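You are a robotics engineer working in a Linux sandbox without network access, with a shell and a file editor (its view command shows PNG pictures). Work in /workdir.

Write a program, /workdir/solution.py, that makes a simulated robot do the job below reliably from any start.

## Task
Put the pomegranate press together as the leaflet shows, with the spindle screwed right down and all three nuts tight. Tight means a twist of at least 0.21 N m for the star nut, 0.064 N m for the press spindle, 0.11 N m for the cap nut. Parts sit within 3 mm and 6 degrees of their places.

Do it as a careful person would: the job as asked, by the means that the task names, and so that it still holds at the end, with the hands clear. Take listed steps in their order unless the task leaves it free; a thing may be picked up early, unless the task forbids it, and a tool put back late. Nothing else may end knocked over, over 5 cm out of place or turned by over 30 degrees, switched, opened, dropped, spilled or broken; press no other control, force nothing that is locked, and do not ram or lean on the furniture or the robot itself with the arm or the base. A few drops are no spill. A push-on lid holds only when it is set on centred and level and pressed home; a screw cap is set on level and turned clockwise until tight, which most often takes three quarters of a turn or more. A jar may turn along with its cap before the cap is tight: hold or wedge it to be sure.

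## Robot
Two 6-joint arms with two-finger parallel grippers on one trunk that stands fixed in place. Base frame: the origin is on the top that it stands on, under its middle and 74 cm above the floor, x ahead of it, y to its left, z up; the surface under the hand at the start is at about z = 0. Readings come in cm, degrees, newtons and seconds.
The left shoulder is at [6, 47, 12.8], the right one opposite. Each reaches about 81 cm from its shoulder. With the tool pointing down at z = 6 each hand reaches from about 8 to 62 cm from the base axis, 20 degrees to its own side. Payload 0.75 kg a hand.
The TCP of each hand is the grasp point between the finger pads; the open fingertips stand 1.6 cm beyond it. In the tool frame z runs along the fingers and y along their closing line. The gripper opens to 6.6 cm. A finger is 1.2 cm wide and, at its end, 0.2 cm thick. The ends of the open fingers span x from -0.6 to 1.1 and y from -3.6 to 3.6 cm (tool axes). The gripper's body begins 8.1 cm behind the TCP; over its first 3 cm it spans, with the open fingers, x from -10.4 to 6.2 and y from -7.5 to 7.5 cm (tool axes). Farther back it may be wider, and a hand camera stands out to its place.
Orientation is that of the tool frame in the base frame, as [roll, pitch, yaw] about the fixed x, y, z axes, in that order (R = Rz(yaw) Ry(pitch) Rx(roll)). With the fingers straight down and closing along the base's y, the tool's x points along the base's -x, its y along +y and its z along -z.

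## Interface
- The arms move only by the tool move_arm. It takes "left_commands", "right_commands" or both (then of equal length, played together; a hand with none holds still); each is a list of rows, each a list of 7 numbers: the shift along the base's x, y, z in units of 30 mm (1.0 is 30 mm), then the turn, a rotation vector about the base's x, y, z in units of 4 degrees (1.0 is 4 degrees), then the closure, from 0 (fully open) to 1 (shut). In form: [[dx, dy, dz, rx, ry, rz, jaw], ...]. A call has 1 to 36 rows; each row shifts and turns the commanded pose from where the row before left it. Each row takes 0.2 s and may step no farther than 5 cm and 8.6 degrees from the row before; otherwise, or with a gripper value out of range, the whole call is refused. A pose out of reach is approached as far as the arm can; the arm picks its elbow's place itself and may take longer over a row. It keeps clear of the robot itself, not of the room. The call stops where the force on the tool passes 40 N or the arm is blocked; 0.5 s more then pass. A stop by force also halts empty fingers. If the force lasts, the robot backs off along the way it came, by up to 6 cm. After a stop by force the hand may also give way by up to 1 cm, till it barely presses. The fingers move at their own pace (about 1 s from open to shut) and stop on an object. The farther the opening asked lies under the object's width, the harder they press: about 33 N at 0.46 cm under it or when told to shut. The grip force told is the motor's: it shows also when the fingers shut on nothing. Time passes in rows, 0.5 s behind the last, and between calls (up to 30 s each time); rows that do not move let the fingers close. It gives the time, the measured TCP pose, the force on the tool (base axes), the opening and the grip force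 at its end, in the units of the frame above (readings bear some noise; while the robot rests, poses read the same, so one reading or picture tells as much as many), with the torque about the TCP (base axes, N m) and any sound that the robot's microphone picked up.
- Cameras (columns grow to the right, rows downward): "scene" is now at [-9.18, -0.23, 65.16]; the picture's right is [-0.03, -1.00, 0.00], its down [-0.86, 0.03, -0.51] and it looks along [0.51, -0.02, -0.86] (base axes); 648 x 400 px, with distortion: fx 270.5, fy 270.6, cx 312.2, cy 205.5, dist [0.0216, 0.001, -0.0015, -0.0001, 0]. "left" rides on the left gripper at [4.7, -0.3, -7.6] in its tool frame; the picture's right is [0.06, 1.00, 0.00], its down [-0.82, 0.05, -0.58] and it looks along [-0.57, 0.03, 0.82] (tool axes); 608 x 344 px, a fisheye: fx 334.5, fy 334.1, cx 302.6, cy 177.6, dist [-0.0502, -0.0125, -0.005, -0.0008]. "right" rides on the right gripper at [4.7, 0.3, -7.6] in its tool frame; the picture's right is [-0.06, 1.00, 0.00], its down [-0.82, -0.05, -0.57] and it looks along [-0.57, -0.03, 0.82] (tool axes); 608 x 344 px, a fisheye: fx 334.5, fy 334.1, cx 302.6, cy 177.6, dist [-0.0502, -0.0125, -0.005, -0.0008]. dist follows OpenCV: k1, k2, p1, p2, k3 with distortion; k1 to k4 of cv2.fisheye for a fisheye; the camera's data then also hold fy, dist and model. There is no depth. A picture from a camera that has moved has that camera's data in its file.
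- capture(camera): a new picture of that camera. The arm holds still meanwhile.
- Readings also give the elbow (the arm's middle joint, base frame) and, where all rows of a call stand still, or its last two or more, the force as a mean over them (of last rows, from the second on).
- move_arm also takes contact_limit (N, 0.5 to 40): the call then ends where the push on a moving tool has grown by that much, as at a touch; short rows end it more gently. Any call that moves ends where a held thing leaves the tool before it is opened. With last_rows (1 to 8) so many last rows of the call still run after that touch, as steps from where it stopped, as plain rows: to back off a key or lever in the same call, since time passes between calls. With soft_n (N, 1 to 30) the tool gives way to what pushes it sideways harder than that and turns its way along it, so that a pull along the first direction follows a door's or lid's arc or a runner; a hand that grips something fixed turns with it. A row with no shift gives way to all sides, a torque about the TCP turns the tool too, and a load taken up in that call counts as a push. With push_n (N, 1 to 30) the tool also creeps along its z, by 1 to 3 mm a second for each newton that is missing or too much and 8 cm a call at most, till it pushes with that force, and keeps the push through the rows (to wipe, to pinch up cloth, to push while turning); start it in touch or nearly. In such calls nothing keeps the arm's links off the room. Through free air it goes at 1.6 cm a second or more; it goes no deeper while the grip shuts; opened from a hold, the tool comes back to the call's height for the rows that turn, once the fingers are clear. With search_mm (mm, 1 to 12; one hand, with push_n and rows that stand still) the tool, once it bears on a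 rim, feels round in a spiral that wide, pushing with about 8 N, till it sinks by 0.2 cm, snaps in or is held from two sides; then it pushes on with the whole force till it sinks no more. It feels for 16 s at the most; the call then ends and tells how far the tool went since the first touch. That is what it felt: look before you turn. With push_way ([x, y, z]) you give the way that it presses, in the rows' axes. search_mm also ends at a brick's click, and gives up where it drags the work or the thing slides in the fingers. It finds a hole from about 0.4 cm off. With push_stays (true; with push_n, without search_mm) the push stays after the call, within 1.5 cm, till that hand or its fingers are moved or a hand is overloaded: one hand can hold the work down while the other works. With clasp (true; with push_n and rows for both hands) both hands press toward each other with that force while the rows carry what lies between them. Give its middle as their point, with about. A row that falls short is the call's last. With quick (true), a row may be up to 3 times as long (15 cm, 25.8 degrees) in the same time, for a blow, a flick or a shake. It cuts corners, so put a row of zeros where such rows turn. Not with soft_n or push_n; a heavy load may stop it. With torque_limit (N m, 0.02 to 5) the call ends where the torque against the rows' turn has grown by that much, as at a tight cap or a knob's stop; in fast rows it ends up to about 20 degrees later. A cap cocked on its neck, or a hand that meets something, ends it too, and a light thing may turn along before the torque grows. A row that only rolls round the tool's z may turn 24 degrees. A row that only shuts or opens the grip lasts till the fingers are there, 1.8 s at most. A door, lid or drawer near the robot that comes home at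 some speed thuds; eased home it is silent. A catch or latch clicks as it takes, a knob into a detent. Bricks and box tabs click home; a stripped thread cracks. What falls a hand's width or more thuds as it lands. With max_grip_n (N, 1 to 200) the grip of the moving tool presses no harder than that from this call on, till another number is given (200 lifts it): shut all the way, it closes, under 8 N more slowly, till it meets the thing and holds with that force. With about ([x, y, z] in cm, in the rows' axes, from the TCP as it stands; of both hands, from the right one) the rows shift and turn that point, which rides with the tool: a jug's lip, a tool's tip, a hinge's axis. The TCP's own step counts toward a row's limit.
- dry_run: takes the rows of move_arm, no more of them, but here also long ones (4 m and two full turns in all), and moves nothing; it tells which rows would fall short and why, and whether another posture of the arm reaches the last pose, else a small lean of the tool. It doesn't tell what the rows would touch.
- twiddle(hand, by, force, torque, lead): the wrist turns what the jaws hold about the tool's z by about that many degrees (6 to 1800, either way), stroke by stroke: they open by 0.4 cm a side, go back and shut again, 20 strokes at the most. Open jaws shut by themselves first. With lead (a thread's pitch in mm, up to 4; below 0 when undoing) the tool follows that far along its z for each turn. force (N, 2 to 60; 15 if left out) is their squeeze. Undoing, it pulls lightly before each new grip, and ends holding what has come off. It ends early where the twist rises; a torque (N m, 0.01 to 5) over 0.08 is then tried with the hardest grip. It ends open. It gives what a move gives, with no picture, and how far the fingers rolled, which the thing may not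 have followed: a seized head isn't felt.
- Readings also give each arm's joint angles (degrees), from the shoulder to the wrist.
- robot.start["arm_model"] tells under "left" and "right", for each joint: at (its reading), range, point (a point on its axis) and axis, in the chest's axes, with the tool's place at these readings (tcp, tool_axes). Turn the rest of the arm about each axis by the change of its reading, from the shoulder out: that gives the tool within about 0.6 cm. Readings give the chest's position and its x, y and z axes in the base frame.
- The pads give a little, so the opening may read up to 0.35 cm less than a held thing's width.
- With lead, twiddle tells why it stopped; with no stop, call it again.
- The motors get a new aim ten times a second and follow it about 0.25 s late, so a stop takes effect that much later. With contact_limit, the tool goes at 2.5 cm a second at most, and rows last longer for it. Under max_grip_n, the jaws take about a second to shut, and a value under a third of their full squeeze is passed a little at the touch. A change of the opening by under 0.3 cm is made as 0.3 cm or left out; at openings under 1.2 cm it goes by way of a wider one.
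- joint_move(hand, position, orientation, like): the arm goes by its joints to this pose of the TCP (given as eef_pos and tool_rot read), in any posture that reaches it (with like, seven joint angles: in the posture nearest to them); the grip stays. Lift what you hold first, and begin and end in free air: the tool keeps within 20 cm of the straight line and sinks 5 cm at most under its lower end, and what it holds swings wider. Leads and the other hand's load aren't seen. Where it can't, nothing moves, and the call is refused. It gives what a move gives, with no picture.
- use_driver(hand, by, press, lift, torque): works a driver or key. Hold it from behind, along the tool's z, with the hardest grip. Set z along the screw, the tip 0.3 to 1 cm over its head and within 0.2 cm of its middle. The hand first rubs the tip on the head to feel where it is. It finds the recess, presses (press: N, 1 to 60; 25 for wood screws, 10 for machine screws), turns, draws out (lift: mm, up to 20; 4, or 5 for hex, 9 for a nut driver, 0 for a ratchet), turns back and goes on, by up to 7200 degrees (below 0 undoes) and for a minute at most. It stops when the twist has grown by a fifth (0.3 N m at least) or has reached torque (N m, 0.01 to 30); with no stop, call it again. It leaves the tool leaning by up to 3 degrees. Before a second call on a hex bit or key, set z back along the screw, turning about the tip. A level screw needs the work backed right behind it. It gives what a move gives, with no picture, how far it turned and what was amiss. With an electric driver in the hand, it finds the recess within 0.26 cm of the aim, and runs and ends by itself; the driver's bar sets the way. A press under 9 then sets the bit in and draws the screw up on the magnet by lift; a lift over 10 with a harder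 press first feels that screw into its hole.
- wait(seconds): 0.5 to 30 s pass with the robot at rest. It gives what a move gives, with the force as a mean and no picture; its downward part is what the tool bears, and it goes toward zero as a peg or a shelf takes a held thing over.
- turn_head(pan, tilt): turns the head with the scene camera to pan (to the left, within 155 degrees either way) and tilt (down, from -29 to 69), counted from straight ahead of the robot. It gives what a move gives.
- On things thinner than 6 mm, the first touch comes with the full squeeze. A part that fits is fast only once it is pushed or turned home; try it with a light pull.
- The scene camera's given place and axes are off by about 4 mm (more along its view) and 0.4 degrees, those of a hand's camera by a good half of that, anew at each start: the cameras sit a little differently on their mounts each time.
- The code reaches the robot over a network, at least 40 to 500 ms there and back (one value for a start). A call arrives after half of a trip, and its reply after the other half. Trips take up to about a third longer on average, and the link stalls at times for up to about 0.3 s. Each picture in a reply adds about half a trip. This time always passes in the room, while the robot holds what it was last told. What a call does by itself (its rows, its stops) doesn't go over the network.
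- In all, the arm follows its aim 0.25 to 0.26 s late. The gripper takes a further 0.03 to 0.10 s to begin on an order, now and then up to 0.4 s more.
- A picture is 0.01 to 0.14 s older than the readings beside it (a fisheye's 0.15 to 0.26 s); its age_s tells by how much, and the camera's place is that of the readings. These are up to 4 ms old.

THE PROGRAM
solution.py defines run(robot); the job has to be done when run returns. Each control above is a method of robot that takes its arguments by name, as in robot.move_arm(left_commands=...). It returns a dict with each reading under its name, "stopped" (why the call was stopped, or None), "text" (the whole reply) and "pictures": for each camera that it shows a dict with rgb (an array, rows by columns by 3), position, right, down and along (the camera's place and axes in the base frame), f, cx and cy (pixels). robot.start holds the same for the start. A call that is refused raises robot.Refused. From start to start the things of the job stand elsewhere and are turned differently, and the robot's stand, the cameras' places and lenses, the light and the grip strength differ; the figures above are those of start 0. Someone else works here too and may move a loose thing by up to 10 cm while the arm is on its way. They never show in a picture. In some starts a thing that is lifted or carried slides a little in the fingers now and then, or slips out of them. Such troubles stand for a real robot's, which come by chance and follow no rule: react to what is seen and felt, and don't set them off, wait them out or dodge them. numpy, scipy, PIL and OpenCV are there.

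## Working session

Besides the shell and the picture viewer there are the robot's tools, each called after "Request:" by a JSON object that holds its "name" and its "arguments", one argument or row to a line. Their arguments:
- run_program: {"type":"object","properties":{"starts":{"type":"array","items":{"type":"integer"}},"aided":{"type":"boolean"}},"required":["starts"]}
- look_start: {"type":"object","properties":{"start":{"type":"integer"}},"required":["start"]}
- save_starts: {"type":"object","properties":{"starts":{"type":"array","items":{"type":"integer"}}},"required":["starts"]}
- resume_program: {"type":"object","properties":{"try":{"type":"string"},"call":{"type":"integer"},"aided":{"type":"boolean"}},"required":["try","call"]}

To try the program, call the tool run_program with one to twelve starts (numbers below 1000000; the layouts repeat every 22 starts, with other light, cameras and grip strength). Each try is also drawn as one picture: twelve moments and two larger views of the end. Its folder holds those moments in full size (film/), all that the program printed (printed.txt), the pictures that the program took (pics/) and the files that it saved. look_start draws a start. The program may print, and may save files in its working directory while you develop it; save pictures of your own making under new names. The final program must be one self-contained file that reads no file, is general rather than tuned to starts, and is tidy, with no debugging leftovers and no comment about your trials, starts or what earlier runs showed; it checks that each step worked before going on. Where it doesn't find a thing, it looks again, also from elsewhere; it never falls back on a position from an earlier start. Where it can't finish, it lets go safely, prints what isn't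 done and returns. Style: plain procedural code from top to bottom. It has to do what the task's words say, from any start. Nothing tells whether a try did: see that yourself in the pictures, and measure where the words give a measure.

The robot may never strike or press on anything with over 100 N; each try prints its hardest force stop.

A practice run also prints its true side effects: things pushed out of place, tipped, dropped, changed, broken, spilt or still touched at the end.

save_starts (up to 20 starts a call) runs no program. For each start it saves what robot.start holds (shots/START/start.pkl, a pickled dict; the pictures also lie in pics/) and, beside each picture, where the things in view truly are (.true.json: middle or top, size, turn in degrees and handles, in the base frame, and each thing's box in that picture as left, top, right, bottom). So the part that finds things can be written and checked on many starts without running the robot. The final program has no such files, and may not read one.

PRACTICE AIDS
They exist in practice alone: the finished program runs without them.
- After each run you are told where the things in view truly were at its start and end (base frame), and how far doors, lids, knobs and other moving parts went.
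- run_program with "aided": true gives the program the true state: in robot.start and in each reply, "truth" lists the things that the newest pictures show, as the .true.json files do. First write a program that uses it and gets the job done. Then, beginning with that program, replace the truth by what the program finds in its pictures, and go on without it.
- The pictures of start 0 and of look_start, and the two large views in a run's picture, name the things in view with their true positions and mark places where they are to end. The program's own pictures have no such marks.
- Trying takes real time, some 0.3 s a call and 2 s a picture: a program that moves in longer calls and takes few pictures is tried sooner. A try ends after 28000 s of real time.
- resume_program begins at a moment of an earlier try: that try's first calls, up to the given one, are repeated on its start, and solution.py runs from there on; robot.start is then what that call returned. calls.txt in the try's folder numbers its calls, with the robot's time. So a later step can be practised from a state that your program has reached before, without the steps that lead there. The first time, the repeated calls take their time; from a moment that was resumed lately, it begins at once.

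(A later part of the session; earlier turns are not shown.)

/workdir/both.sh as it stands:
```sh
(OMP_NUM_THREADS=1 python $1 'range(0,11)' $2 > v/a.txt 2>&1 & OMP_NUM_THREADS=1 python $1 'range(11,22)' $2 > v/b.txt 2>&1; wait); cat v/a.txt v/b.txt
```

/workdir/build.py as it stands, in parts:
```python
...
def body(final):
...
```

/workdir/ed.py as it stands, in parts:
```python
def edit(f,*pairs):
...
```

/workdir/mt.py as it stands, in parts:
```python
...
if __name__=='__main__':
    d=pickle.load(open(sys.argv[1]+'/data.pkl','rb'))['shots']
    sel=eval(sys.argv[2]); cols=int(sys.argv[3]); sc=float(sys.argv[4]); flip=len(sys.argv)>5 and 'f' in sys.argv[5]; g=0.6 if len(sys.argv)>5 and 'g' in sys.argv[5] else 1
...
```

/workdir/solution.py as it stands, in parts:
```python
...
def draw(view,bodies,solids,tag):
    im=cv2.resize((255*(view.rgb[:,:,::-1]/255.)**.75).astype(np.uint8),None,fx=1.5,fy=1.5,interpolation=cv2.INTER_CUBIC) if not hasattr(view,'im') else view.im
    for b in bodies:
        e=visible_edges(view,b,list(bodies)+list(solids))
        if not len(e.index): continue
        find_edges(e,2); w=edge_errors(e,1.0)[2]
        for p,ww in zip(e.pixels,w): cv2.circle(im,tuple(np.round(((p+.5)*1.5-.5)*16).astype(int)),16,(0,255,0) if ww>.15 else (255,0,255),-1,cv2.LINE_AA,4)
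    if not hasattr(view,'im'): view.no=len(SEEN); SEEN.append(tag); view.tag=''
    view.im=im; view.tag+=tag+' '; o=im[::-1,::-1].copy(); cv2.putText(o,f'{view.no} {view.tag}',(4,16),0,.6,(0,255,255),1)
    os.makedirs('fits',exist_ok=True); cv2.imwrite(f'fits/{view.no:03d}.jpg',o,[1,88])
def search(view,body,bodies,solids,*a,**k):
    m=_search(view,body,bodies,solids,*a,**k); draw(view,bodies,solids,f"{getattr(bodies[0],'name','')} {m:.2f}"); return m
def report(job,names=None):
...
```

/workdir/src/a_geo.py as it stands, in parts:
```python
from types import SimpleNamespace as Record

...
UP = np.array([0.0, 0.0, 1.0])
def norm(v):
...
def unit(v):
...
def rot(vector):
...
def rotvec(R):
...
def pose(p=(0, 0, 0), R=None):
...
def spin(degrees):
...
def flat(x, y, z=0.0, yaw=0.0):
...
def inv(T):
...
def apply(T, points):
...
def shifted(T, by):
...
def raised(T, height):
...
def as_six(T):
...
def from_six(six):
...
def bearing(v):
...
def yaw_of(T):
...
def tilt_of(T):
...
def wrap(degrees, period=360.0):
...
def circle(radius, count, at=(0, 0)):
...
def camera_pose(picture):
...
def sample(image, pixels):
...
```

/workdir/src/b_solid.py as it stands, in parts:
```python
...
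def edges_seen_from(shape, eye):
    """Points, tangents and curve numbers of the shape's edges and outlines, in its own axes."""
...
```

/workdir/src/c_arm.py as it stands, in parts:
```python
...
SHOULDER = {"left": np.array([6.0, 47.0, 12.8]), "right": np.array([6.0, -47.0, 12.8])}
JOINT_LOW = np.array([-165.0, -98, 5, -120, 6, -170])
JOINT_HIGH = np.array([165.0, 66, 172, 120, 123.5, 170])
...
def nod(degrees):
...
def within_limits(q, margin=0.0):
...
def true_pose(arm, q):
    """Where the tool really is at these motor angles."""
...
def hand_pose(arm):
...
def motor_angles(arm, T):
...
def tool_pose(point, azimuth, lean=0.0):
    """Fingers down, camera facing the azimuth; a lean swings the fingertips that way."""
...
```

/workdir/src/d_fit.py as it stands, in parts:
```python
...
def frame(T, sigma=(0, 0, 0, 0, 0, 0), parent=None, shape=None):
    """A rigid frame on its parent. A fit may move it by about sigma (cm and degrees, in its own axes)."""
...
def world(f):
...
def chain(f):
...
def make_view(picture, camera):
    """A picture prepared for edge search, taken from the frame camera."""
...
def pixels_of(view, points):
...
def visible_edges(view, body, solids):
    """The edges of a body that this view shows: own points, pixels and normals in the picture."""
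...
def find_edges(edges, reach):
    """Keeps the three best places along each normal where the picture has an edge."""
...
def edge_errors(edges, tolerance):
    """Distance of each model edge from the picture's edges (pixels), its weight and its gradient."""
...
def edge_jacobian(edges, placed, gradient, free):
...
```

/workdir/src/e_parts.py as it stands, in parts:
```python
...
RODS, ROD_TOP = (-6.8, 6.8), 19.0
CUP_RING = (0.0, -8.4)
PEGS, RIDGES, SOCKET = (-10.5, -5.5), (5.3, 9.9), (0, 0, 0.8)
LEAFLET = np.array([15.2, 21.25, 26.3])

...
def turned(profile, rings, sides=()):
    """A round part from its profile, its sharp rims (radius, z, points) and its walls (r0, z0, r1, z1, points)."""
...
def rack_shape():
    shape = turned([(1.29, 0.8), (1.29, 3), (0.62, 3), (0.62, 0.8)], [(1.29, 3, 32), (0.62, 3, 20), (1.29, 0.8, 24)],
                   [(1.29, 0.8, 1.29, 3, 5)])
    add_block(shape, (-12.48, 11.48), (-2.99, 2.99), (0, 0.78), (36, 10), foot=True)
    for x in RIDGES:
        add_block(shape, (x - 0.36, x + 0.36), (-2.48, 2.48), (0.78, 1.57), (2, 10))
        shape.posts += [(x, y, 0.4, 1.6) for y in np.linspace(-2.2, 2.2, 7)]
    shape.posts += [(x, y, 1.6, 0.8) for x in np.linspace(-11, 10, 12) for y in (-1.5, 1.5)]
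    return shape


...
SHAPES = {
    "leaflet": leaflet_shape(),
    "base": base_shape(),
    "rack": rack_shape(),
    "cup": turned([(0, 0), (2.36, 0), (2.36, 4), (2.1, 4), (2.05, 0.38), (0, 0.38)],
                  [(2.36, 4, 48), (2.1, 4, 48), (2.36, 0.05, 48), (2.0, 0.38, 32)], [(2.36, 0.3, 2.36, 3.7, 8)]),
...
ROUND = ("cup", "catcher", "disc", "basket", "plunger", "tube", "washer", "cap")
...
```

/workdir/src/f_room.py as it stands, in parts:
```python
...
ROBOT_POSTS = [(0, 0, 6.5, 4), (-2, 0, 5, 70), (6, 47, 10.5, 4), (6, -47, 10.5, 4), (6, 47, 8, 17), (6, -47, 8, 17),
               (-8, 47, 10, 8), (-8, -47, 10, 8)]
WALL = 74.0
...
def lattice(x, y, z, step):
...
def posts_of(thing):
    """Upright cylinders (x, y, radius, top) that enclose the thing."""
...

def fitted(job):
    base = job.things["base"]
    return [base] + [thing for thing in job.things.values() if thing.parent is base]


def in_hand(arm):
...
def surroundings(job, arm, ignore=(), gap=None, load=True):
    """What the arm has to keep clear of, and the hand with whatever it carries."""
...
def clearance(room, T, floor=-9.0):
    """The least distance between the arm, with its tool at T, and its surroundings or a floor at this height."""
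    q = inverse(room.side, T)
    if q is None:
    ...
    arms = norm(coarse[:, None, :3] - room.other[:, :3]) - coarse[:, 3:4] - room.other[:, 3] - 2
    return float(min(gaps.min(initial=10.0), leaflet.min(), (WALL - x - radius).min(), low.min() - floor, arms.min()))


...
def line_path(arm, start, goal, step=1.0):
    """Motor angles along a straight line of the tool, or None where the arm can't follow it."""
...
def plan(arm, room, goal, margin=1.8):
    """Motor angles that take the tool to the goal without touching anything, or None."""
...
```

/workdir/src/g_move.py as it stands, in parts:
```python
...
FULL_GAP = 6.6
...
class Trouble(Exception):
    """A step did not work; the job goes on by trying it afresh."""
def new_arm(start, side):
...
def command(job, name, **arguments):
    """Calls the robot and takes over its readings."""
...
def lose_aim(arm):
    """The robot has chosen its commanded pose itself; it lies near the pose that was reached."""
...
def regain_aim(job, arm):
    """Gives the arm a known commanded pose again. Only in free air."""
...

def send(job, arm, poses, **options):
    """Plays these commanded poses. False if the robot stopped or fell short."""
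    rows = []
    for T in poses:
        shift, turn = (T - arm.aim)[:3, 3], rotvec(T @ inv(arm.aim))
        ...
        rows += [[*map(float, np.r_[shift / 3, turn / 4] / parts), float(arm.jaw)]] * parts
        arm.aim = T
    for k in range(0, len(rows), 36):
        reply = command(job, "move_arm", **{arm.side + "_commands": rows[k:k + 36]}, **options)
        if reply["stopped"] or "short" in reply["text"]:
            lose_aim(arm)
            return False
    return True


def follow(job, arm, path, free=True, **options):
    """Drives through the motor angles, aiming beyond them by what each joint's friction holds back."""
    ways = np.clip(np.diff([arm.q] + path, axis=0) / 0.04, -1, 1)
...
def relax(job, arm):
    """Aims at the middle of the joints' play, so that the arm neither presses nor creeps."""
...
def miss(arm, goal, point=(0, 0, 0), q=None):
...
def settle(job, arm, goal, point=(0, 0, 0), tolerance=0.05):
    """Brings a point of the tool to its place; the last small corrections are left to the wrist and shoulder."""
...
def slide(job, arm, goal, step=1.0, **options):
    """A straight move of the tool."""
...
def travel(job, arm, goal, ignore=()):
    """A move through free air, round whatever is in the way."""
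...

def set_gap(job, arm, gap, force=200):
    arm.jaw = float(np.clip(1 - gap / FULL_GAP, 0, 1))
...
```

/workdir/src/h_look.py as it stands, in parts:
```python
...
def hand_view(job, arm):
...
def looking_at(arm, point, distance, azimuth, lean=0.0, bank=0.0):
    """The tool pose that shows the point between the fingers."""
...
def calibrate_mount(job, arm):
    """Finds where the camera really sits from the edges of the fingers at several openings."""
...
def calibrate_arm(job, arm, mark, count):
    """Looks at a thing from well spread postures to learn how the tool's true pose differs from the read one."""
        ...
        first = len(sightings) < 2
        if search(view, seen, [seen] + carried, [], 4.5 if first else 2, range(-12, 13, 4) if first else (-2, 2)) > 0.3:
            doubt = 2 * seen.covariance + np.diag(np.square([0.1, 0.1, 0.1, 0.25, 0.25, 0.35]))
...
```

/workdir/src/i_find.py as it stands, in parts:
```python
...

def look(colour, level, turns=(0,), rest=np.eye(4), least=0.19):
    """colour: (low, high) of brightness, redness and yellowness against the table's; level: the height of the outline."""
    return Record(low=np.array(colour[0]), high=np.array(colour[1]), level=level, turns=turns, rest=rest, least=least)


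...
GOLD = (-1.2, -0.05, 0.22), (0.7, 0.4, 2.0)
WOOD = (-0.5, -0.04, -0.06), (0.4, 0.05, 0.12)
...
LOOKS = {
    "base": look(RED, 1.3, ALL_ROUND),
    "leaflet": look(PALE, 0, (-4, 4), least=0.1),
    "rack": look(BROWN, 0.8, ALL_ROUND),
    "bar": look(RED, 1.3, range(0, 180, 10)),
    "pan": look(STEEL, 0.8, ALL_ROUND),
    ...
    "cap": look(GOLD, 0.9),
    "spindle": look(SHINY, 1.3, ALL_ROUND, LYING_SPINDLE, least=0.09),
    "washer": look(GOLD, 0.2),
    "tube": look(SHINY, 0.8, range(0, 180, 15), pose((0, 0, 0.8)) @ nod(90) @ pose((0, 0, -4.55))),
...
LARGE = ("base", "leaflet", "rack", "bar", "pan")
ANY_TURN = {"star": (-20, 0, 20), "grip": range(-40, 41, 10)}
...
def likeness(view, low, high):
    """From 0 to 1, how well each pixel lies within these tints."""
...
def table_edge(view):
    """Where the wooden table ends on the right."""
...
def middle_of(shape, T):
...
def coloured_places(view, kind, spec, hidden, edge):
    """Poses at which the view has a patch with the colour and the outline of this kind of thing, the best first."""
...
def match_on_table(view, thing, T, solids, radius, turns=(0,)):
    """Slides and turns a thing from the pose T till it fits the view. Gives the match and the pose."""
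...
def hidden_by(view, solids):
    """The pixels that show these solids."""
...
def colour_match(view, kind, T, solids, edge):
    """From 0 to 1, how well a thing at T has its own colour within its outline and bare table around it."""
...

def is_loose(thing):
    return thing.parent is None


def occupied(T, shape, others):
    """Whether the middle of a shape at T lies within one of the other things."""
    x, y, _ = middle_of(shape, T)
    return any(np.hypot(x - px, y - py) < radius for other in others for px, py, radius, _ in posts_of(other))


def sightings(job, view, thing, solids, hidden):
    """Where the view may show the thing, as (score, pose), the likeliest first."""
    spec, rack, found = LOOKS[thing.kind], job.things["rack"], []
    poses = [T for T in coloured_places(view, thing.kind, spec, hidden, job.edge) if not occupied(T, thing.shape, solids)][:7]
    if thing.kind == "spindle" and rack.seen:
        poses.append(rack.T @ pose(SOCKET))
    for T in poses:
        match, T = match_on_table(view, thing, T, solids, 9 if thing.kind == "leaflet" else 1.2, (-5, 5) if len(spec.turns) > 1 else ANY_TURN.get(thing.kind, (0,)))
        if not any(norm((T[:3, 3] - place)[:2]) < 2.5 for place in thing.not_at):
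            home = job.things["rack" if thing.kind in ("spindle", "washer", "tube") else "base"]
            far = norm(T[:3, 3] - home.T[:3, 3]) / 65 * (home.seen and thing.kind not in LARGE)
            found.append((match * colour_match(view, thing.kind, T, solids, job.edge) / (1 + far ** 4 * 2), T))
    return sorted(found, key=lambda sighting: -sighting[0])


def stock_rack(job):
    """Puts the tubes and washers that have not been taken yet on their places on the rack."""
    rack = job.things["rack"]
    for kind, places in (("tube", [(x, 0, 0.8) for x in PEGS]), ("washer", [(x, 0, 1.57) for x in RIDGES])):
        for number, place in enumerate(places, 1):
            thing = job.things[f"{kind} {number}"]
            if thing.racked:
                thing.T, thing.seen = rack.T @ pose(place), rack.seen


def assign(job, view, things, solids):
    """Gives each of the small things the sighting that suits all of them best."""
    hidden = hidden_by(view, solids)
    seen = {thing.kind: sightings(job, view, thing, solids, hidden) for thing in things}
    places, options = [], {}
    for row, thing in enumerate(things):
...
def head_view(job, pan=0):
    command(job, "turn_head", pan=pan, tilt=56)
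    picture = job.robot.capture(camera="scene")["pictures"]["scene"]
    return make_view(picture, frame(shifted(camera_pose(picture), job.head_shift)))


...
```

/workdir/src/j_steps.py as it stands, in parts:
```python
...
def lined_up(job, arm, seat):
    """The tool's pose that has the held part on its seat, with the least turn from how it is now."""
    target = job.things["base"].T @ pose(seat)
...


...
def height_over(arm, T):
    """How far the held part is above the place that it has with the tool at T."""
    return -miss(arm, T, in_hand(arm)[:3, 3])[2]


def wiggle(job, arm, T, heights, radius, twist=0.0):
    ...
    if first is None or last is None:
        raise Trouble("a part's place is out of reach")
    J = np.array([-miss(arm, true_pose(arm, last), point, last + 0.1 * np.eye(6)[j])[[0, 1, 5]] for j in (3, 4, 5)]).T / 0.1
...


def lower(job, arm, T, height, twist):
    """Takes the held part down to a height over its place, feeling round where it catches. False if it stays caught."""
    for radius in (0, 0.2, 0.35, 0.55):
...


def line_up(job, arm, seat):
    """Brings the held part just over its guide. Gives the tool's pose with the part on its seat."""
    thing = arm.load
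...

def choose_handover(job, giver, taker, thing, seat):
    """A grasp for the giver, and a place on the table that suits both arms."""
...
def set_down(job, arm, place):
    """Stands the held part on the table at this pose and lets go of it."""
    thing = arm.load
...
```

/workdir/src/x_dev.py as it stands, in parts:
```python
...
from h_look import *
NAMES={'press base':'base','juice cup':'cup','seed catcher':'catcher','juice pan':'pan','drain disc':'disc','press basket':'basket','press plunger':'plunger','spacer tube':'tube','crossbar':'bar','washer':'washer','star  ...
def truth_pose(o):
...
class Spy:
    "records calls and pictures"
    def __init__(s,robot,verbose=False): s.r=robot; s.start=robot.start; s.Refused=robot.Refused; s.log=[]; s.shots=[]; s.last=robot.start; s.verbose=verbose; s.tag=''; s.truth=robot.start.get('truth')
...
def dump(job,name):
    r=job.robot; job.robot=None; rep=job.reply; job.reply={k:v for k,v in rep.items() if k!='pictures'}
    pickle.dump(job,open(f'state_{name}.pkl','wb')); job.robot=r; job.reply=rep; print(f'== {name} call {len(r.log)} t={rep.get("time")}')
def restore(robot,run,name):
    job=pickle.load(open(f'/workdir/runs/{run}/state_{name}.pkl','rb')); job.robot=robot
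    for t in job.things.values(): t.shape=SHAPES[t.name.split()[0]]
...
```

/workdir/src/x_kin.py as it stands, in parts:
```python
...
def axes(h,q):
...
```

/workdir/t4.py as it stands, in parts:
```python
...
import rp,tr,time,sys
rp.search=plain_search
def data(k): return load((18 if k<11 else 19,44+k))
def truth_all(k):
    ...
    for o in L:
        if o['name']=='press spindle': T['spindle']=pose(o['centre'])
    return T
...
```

View /workdir/v/o.png

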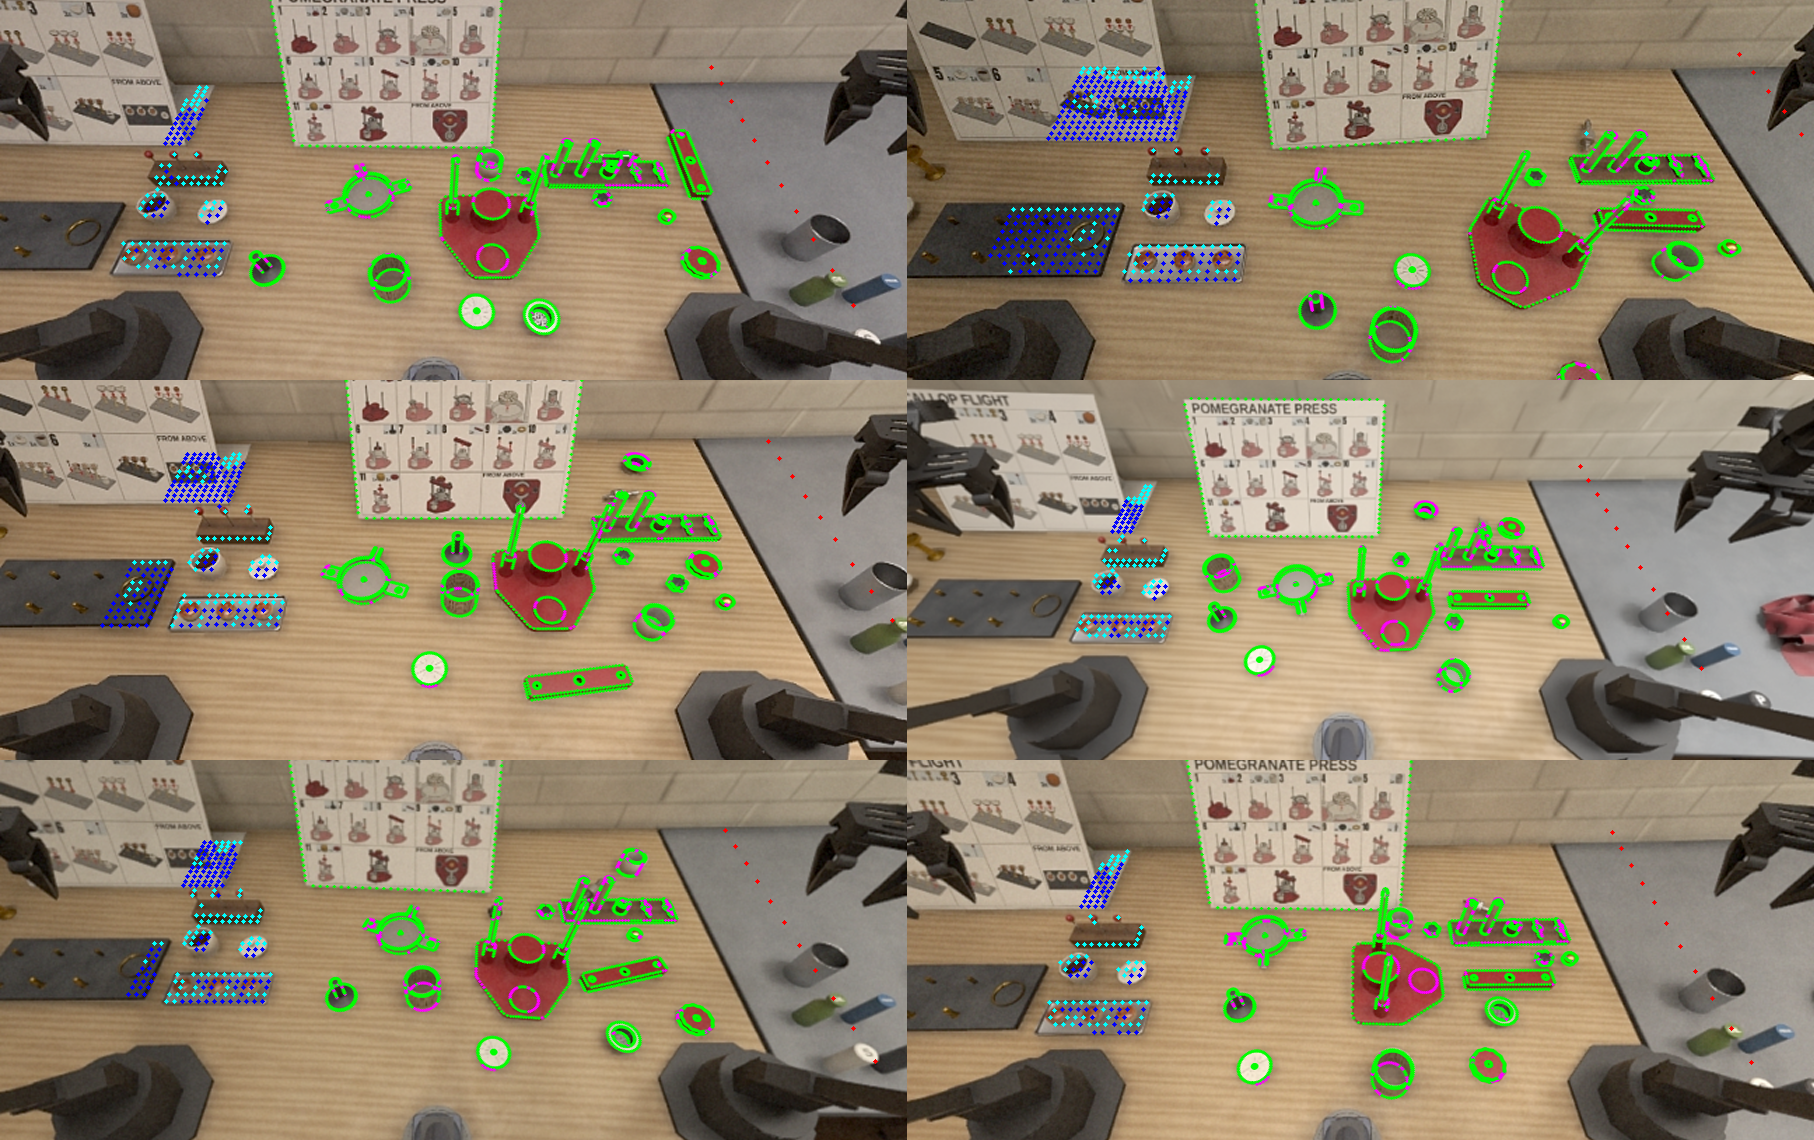

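```bash
cd /workdir && cat e2.py | head -50; grep -h "calibrated" runs/01[2-6]*/printed.txt; grep -v "^   down\|wiggled" runs/017_start17/printed.txt | cut -c1-260 | head -60; grep "==" runs/013*/printed.txt runs/014*/printed.txt
```

```text
def trial(job,R,seat,method,off):
    thing=R.load; spec=PARTS[thing.kind]; depth=spec.entry-seat[2]; base=job.things['base']
    T=lined_up(job,R,seat); point=in_hand(R)[:3,3]
    settle(job,R,raised(T,depth+0.8),point,0.2)
    if not R.aim_known: regain_aim(job,R); settle(job,R,raised(T,depth+0.8),point,0.2)
    b0=base.T; h0=thing.parent.T
    view=hand_view(job,R); m=measure_held(job,R,view,.4),measure_base(job,R,view,.5)
    moved=as_six(inv(b0)@base.T)[[0,1,5]]; slip=as_six(inv(h0)@thing.parent.T)
    T=lined_up(job,R,seat); S=base.T@pose(seat); T=S@flat(*off[:2],0,off[2])@inv(S)@T; point=in_hand(R)[:3,3]
    settle(job,R,raised(T,depth+0.25),point)
    h=lambda: round(-miss(R,raised(T,depth),point)[2],2)
    out=[]; txt=''
    if method=='push':
        for d in (.4,1.,1.8):
            slide(job,R,raised(T,depth-d),.25,free=False); out.append((h(),job.reply['right_force'][2]))
    elif method=='spiral':
        slide(job,R,raised(T,depth-.6),.25,free=False); out.append((h(),job.reply['right_force'][2]))
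        for rad in (.3,.6):
            path=[motor_angles(R,S@flat(rad*np.cos(a)*min(1,a/3),rad*np.sin(a)*min(1,a/3),0,0)@inv(S)@raised(T,depth-.8)) for a in np.linspace(0,4*np.pi,24)]+[motor_angles(R,raised(T,depth-1.0))]
            follow(job,R,path,free=False); out.append((h(),job.reply['right_force'][2]))
            if h()<-.7: break
    else:
        r=command(job,'move_arm',right_commands=[[0,0,0,0,0,0,R.jaw]]*2,push_n=6,search_mm=5,push_way=[0,0,-1]); lose_aim(R); out.append((h(),r['right_force'][2])); txt=r['text'][:0]+str(r['stopped'])+' '.join(l for l in r['text'].split('\n') if ':' not in l[:22])[:300]
    print(f'  before: match {m[0]:.2f} {m[1]:.2f} base moved',moved,'slip',slip); print(thing.name,method,off,out,miss(R,T,point)[:2],txt)
    for k in range(3):
        slide(job,R,raised(hand_pose(R),.8-h()),.6)
        if h()>.5: break
def run(robot):
    robot=Spy(robot); job=dev_job(robot); R=job.arms['right']; L=job.arms['left']
    try:
        for a in (L,R): regain_aim(job,a)
        park(job,L); calibrate_mount(job,R); calibrate_arm(job,R,job.things['base'],7); dump(job,'cal')
        yaw=round(yaw_of(job.things['base'].T)); n,k={-90:('tube 1',1),-92:('bar',0),-95:('washer 1',1)}[min((-90,-92,-95),key=lambda y:abs(y-yaw))]
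        thing=job.things[n]; seat=PARTS[thing.kind].seats[k]; robot.tag=n
        score,T=choose_grasp(job,R,thing,seat); print(n,score)
        take(job,R,thing,T); spec=PARTS[thing.kind]
        _,T=best_of(seat_choices(job,R,thing,inv(in_hand(R)),seat)); travel(job,R,raised(T,spec.entry-seat[2]+HOVER)); 
        view=hand_view(job,R); measure_held(job,R,view,.6),measure_base(job,R,view,.6); dump(job,'hover')
        offs=[(0,0,0),(.15,0,0),(0,-.25,0),(-.25,-.25,0)]+([(0,0,2),(0,.15,-1.5)] if n=='bar' else [])
        for method in ('push','spiral','search'):
            for off in offs[method!='push':]: trial(job,R,seat,method,off)
        report(job)
    finally: robot.save()
  calibrated right [1.11 1.21 1.28 1.33 1.07] [ 0.   -0.13 -0.05 -0.11 -1.5   4.72  0.2  -0.23  0.31 -0.38 -0.23  0.14]
  calibrated left [1.33 1.89 2.41 2.43 1.54] [ 0.   -0.21 -0.71  1.    0.31 -0.15  1.73  0.42  0.64 -0.26 -0.94 -0.18]
  calibrated right [1.27 1.44 0.94 1.2  2.4  0.98 2.15] [ 0.01 -0.14 -0.03  1.85  0.82 -1.67  0.11 -0.07 -0.22  0.14 -0.32 -0.07]
  calibrated right [0.82 1.3  1.64 1.45 2.18 0.39 1.38] [-0.   -0.34  0.33 -0.27  0.39  0.57 -0.36 -0.23 -0.28  0.04 -0.24 -0.12]
  calibrated right [0.78 0.61 1.05 1.93 0.93 3.36 1.11] [-0.01 -0.26 -0.1  -0.01  0.68  1.71 -0.34  0.11 -0.23  0.09 -0.25 -0.15]
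  calibrated right [0.53 1.1  1.6  1.23 3.01 0.67 1.65] [-0.   -0.39  0.33 -0.26  0.48  0.64 -0.33 -0.18 -0.17 -0.03 -0.07 -0.16]
washer 1 1.0095607106026907
  at grasp 0.46 [0.14 0.01 0.21] [-0.04  0.   -0.25 -0.01  0.26 -0.17]
  gap 1.43 33.0
  hover 0.37 0.38 [ 0.44 -0.01  1.31  0.28 -0.28 -0.42]
  entry 0.38 0.39 [ 0.43 -0.01  1.33  0.33 -0.34 -0.49] [-0.02 -0.04 -0.06 -0.11  0.04  0.05]
  est-true (mid) [-0.07  0.11  0.  ] tilt 0.1 1.0 yaw 0.4
== washer 1 call 26 t=373.6
washer 2 1.46712738162853
  at grasp 0.41 [-0.    0.   -0.12] [ 0.   -0.    0.09  0.11  0.29 -0.06]
  gap 1.43 32.7
  hover 0.41 0.35 [ 0.48 -0.    1.27  0.03 -0.16  0.  ]
  entry 0.37 0.44 [ 0.45 -0.01  1.31  0.17 -0.35 -0.  ] [ 0.    0.03 -0.04 -0.11  0.27  0.07]
  est-true (mid) [ 0.13  0.14 -0.01] tilt 0.6 1.0 yaw -1.1
== washer 2 call 51 t=445.0
star 1 2.389508091941938
  at grasp 0.44 [-0.13  0.12 -0.12] [-0.16  0.14  0.02 -0.14 -0.53 -0.27]
  gap 2.92 18.6
  hover 0.51 0.39 [ 0.07 -0.    0.9   0.39  0.6   0.52]
  entry 0.51 0.37 [ 0.06 -0.    0.91  0.49  0.56  0.43] [-0.02 -0.03  0.   -0.11  0.03  0.02]
  est-true (mid) [-0.03  0.18  0.21] tilt 0.3 1.0 yaw -0.1
    true [('star 1', array([ 0.08,  6.83, 18.38]), 0.0, 150)]
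    turned -0.36 z 20.63 q6 6 gap 2.92 F [-2.6, -1.9, 5.5] M [-0.13, 0.2, 0.01] None | right joints allow a turn about the tool's z of: [160.0, -180.0]
    true [('star 1', array([ 0.08,  6.83, 18.28]), 0.0, 31)]
    turned -0.43 z 20.56 q6 126 gap 2.92 F [-2.8, -0.9, -2.2] M [0.0, 0.09, 0.04] None | right joints allow a turn about the tool's z of: [40.0, -300.0]
    true [('star 1', array([ 0.08,  6.83, 18.28]), 0.0, -89)]
    true [('star 1', array([ 0.08,  6.83, 18.28]), 0.0, -89)]
82 twiddle STOP the force on the tool changed by as much as was asked; the commanded pose is now the measured one | time: 587.4
left_eef_pos: [26.82, 53.93, 27.16]
left_tool_rot: [-180.0, 0.7, -162.0]
left_force: [-1.1, 0.1, 0.1]
left_ft_torque: [0.02, 0.0, 0.01]
left_finger_gap: 6.59
left_finger_force: 0.1
left_joint angles: [-18.4, -26.2, 0.0, 107.0, 0.0, 98.5, -0.5]
left_elbow: [-1.5, 44.5, 42.38]
right_eef_po
    twiddle z 21.99 q6 175 gap 6.55 F [-2.3, -2.9, -4.2] M [0.0, -0.11, -0.01] the force on the tool changed by as much as was asked; the commanded pose is now the measured one | stopped: the force on the tool changed by as much as was asked; the commanded pos
    true [('star 1', array([ 0.08,  6.83, 18.18]), 0.0, -26)]
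Traceback (most recent call last):
  File "solution.py", line 1520, in run
    if thing.kind in('star','spindle'): screw(job,R,seat,1.25 if thing.kind=='star' else 3,.25 if thing.kind=='star' else .08)
                                        ~~~~~^^^^^^^^^^^^^^^^^^^^^^^^^^^^^^^^^^^^^^^^^^^^^^^^^^^^^^^^^^^^^^^^^^^^^^^^^^^^^^^^^
  File "solution.py", line 1506, in screw
    set_gap(job,R,spec.opening); rise(job,R,4)
                                 ~~~~^^^^^^^^^
  File "solution.py", line 1215, in rise
    slide(job, arm, goal, 0.6)
    ~~~~~^^^^^^^^^^^^^^^^^^^^^
  File "solution.py", line 904, in slide
    raise Trouble("a straight move is out of reach")
<run_path>.Trouble: a straight move is out of reach
runs/013_start3/printed.txt:== cup call 24 t=202.4
runs/013_start3/printed.txt:== catcher call 50 t=255.0
runs/013_start3/printed.txt:== pan call 86 t=338.0
runs/013_start3/printed.txt:== disc call 109 t=383.7
runs/013_start3/printed.txt:== basket call 132 t=427.4
runs/014_start3/printed.txt:== recal call 35 t=554.8
runs/014_start3/printed.txt:== relay call 69 t=657.2
runs/014_start3/printed.txt:== plunger call 100 t=725.8
runs/014_start3/printed.txt:== tube 1 call 132 t=797.5
runs/014_start3/printed.txt:== tube 2 call 163 t=862.4
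```

```bash
cd /workdir && mkdir -p old && cp -r src old/src1 && rm src/j_steps.py src/k_run.py && python - <<'E'
from ed import edit
edit('src/e_parts.py',("    shape.posts += [(x, y, 1.6, 0.8) for x in","    shape.posts += [(x, 0, 0.5, 3.6) for x in PEGS]\n    shape.posts += [(x, y, 1.6, 0.8) for x in"),
("PEGS, RIDGES, SOCKET = (-10.5, -5.5), (5.3, 9.9), (0, 0, 0.8)\n","""PEGS, RIDGES = (-10.5, -5.5), (5.3, 9.9)
RACK_PLACES = {"tube": [(x, 0, 0.8) for x in PEGS], "washer": [(x, 0, 1.57) for x in RIDGES], "spindle": [(0, 0, 0.8)]}
"""))
edit('src/f_room.py',('''def fitted(job):
    base = job.things["base"]
    return [base] + [thing for thing in job.things.values() if thing.parent is base]
''','''def with_parts(job, holder):
    return [holder] + [thing for thing in job.things.values() if thing.parent is holder]
'''),
("low.min() - floor, arms.min()))","low.min() - floor,\n                     low[drop > 1].min() - 0.5, arms.min()))"))
edit('src/g_move.py',('''def send(job, arm, poses, **options):
    """Plays these commanded poses. False if the robot stopped or fell short."""
    rows = []
''','''def play(job, arm, rows, **options):
    """False if the robot stopped or fell short."""
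    for k in range(0, len(rows), 36):
        reply = command(job, "move_arm", **{arm.side + "_commands": rows[k:k + 36]}, **options)
        if reply["stopped"] or "short" in reply["text"]:
            lose_aim(arm)
            return False
    return True


def send(job, arm, poses, **options):
    """Plays these commanded poses."""
    rows = []
'''),
('''        arm.aim = T
    for k in range(0, len(rows), 36):
        reply = command(job, "move_arm", **{arm.side + "_commands": rows[k:k + 36]}, **options)
        if reply["stopped"] or "short" in reply["text"]:
            lose_aim(arm)
            return False
    return True
''','''        arm.aim = T
    return play(job, arm, rows, **options)


def roll(job, arm, degrees, rate=23.0, **options):
    """Turns the tool about its own axis, by so many degrees a row at the most. Above zero screws in."""
    count = int(abs(degrees) / (rate if arm.aim_known else min(rate, 8.3))) + 1
    row = [0.0, 0.0, 0.0, *map(float, arm.aim[:3, 2] * degrees / count / 4), float(arm.jaw)]
    arm.aim = arm.aim @ spin(degrees)
    return play(job, arm, [row] * count, **options)
'''),
('''def set_gap(job, arm, gap, force=200):''','''def approach(job, arm, goal, ignore=()):
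    """A straight move where that is free, else one round what is in the way."""
    room, path = surroundings(job, arm, ignore), line_path(arm, hand_pose(arm), goal)
    if path is not None and all(clearance(room, true_pose(arm, q)) > 0.4 for q in path):
        follow(job, arm, path)
    else:
        travel(job, arm, goal, ignore)


def rise(job, arm, height):
    """Lifts the tool straight up, as far as it reaches."""
    goal = raised(hand_pose(arm), height)
    while line_path(arm, hand_pose(arm), goal) is None and miss(arm, goal)[2] > 0.5:
        goal = raised(goal, -0.3)
    for _ in range(3):
        slide(job, arm, goal, 0.6)
        if miss(arm, goal)[2] < 0.4:
            break


def park(job, arm):
    sign = np.sign(SHOULDER[arm.side][1])
    goal = tool_pose((27, 54 * sign, 27), 18 * sign)
    if norm(miss(arm, goal)[:3]) > 3:
        travel(job, arm, goal)


def set_gap(job, arm, gap, force=200):'''))
edit('src/h_look.py',("[seen] + carried, [], 4.5","[seen] + carried, [], 4.5"))
s=open('src/i_find.py').read()
a=s.index('def is_loose(thing):')
s=s[:a]+'''def is_loose(thing):
    return thing.parent is None


def height_under(T, shape, others):
    """The height of the other things at the middle of a shape at T."""
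    x, y, _ = middle_of(shape, T)
    return max([top for other in others for px, py, radius, top in posts_of(other) if np.hypot(x - px, y - py) < radius] + [0])


def sightings(job, view, thing, solids, hidden):
    """Where the view may show the thing, as (score, pose), the likeliest first."""
    spec, rack, found = LOOKS[thing.kind], job.things["rack"], []
    poses = [(T, height_under(T, thing.shape, solids)) for T in coloured_places(view, thing.kind, spec, hidden, job.edge)]
    poses = [raised(T, height) for T, height in poses if height <= spec.perch][:7]
    racked = [rack.T @ pose(place) for place in RACK_PLACES.get(thing.kind, []) if rack.seen]
    poses += [T for T in racked if not height_under(T, thing.shape, [other for other in solids if other is not rack])]
    turns = (-5, 5) if len(spec.turns) > 1 else ANY_TURN.get(thing.kind, (0,))
    for T in poses:
        match, T = match_on_table(view, thing, T, solids, 9 if thing.kind == "leaflet" else 1.2, turns)
        if not any(norm((T[:3, 3] - place)[:2]) < 2.5 for place in thing.not_at):
            home = rack if thing.kind in RACK_PLACES else job.things["base"]
            far = norm(T[:3, 3] - home.T[:3, 3]) / 65 * (home.seen and thing.kind not in LARGE)
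            found.append((match * colour_match(view, thing.kind, T, solids, job.edge) / (1 + 2 * far ** 4), T))
    return sorted(found, key=lambda sighting: -sighting[0])


def stock_rack(job):
    """Puts the tubes and washers that have not left the rack on their places there."""
    rack = job.things["rack"]
    for kind in ("tube", "washer"):
        for number, place in enumerate(RACK_PLACES[kind], 1):
            thing = job.things[f"{kind} {number}"]
            if thing.racked:
                thing.T, thing.seen = rack.T @ pose(place), rack.seen


def assign(job, view, things):
    """Gives each of these things the sighting that suits all of them best, if there is one."""
    solids = [other for other in job.things.values() if other.seen and not any(other is thing for thing in things)]
    hidden = hidden_by(view, solids)
    seen = {thing.kind: sightings(job, view, thing, solids, hidden) for thing in things}
    places, options = [], {}
    for row, thing in enumerate(things):
        spec = LOOKS[thing.kind]
        for score, T in seen[thing.kind][::-1]:
            ray = unit(np.r_[middle_of(thing.shape, T)[:2], spec.level] - world(view.camera)[:3, 3])
            column = next((k for k, place in enumerate(places) if norm(place - ray) < 0.028), len(places))
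            places[column:column + 1] = [ray]
            if score > spec.least:
                options[row, column] = score * (1.5 if thing.seen and norm((T - thing.T)[:2, 3]) < 2 else 1), T
    job.scores = {things[r].name: round(s, 2) for (r, c), (s, _) in sorted(options.items(), key=lambda o: o[1][0])}  #DBG
    worth = np.zeros((len(things), len(places) + len(things)))
    for key, (score, _) in options.items():
        worth[key] = score
    for key in zip(*linear_sum_assignment(-worth)):
        if key in options:
            things[key[0]].seen, things[key[0]].T = True, options[key][1]


def map_clutter(job, view):
    """Posts over all that is neither bare table nor a known thing, as high as the head's view allows it to be."""
    known = [thing for thing in job.things.values() if thing.seen]
    known += [frame(pose((x, y, 0)), shape=turned([(r + 1, 0), (r + 1, min(top, 20)), (0, min(top, 20))], []))
              for x, y, r, top in ROBOT_POSTS]
    strange = (likeness(view, *WOOD) < 0.1) & ~maximum_filter(binary_fill_holes(hidden_by(view, known)), 9)
    strange = cv2.morphologyEx(strange.astype(np.float32), cv2.MORPH_OPEN, np.ones((3, 3)))
    ground = lattice((0, 70), (job.edge + 3, 58), (0, 0), 1.5)
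    filled = np.array([sample(strange, pixels_of(view, ground + UP * z)) > 0.4 for z in range(27)])
    heights = np.cumprod(filled, axis=0).sum(0)
    job.clutter = [(x, y, 1.1, top if top > 24 else min(top + 1, 9)) for (x, y, _), top in zip(ground, heights) if top]
    job.clutter += [(x, job.edge - 17, 6, 14) for x in range(14, 75, 6)]


def head_view(job, pan=0):
    command(job, "turn_head", pan=pan, tilt=56)
    picture = job.robot.capture(camera="scene")["pictures"]["scene"]
    return make_view(picture, frame(shifted(camera_pose(picture), job.head_shift)))


def follow_base(job, view, radius, turns):
    """Finds the base, with the parts on it, near its last place. Gives the match."""
    base = job.things["base"]
    base.prior, base.sigma = base.T, np.array([radius, radius, 0.1, 0.3, 0.3, 10])
    match = search(view, base, with_parts(job, base), [], radius, turns)
    base.T, base.sigma = flat(*base.T[:2, 3], 0, yaw_of(base.T)), np.zeros(6)
    return match


def survey(job, view):
    """Finds what is on the table in a picture of the head's camera."""
    solids, job.edge = [], table_edge(view)
    for kind in LARGE:
        thing = job.things[kind]
        if kind == "base" and thing.seen:
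            follow_base(job, view, 11, range(-24, 25, 6))
        elif is_loose(thing) and not (kind == "leaflet" and thing.seen):
            for score, T in sightings(job, view, thing, solids, hidden_by(view, solids))[:1]:
                if score > LOOKS[kind].least:
                    thing.seen, thing.T = True, T
        if is_loose(thing) and thing.seen:
            solids += with_parts(job, thing)
    stock_rack(job)
    assign(job, view, [thing for thing in job.things.values()
                       if is_loose(thing) and not thing.racked and thing.kind not in LARGE + ("spindle",)])
    map_clutter(job, view)


def view_of(job, arm, point):
    """Brings the hand's camera over a point of the table and takes a picture; None if it can't get there."""
    room, toward = surroundings(job, arm), bearing(point - SHOULDER[arm.side])
    for distance, lean, azimuth in itertools.product((27, 32), (-15, 0, 20), (0, -60, 60, -120, 120)):
        T = looking_at(arm, point, distance, toward + azimuth, lean)
        if within_limits(motor_angles(arm, T), 4) and clearance(room, T, 8) > 2.5 and plan(arm, room, T):
            travel(job, arm, T)
            return hand_view(job, arm)
    return None


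def sweep(job, things, count):
    """Looks for things with the right hand's camera, first round the places where they are likeliest."""
    arm = job.arms["right"]
    spots = list(lattice((6, 58), (job.edge + 8, 8), (0, 0), 14))
    for _ in range(count):
        lost = [thing for thing in things if not thing.seen]
        if not lost or not spots:
            break
        likeliest = lost[0].T[:3, 3] if lost[0].T[0, 3] < WALL else job.things["rack"].T[:3, 3] + (3, 8, 0)
        view = view_of(job, arm, spots.pop(int(np.argmin(norm(np.array(spots) - likeliest)))))
        if view is not None:
            assign(job, view, lost)
            print('  sweep', [thing.name for thing in lost], job.scores)  #DBG
'''
open('src/i_find.py','w').write(s)
edit('src/i_find.py',('''rest=np.eye(4), least=0.19):
    """colour: (low, high) of brightness, redness and yellowness against the table's; level: the height of the outline."""
    return Record(low=np.array(colour[0]), high=np.array(colour[1]), level=level, turns=turns, rest=rest, least=least)''',
'''rest=np.eye(4), least=0.19, perch=0.0):
    """colour: (low, high) of brightness, redness and yellowness against the table's; level: the height of the outline;
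    rest: how it lies; least: the score that counts as a find; perch: the height of things that it may lie on."""
    return Record(low=np.array(colour[0]), high=np.array(colour[1]), level=level, turns=turns, rest=rest, least=least,
                  perch=perch)'''),
("LYING_SPINDLE, least=0.09)","LYING_SPINDLE, least=0.12, perch=0.9)"),
('"washer": look(GOLD, 0.2)','"washer": look(GOLD, 0.2, perch=1.5)'))
edit('src/a_geo.py',("from types import SimpleNamespace as Record","import itertools\nfrom types import SimpleNamespace as Record"))
E
cat > src/j_take.py <<'E'
from i_find import *
# ---------------------------------------------------------------- how each part is held and where it goes


def part(width, pinch, grips, seats, entry, turn=15, force=200, opening=2.0, leans=(0, 10, 20, 30, 40, -10, -20), lift=1.5,
         slack=0.0, holder="base", torque=0.0):
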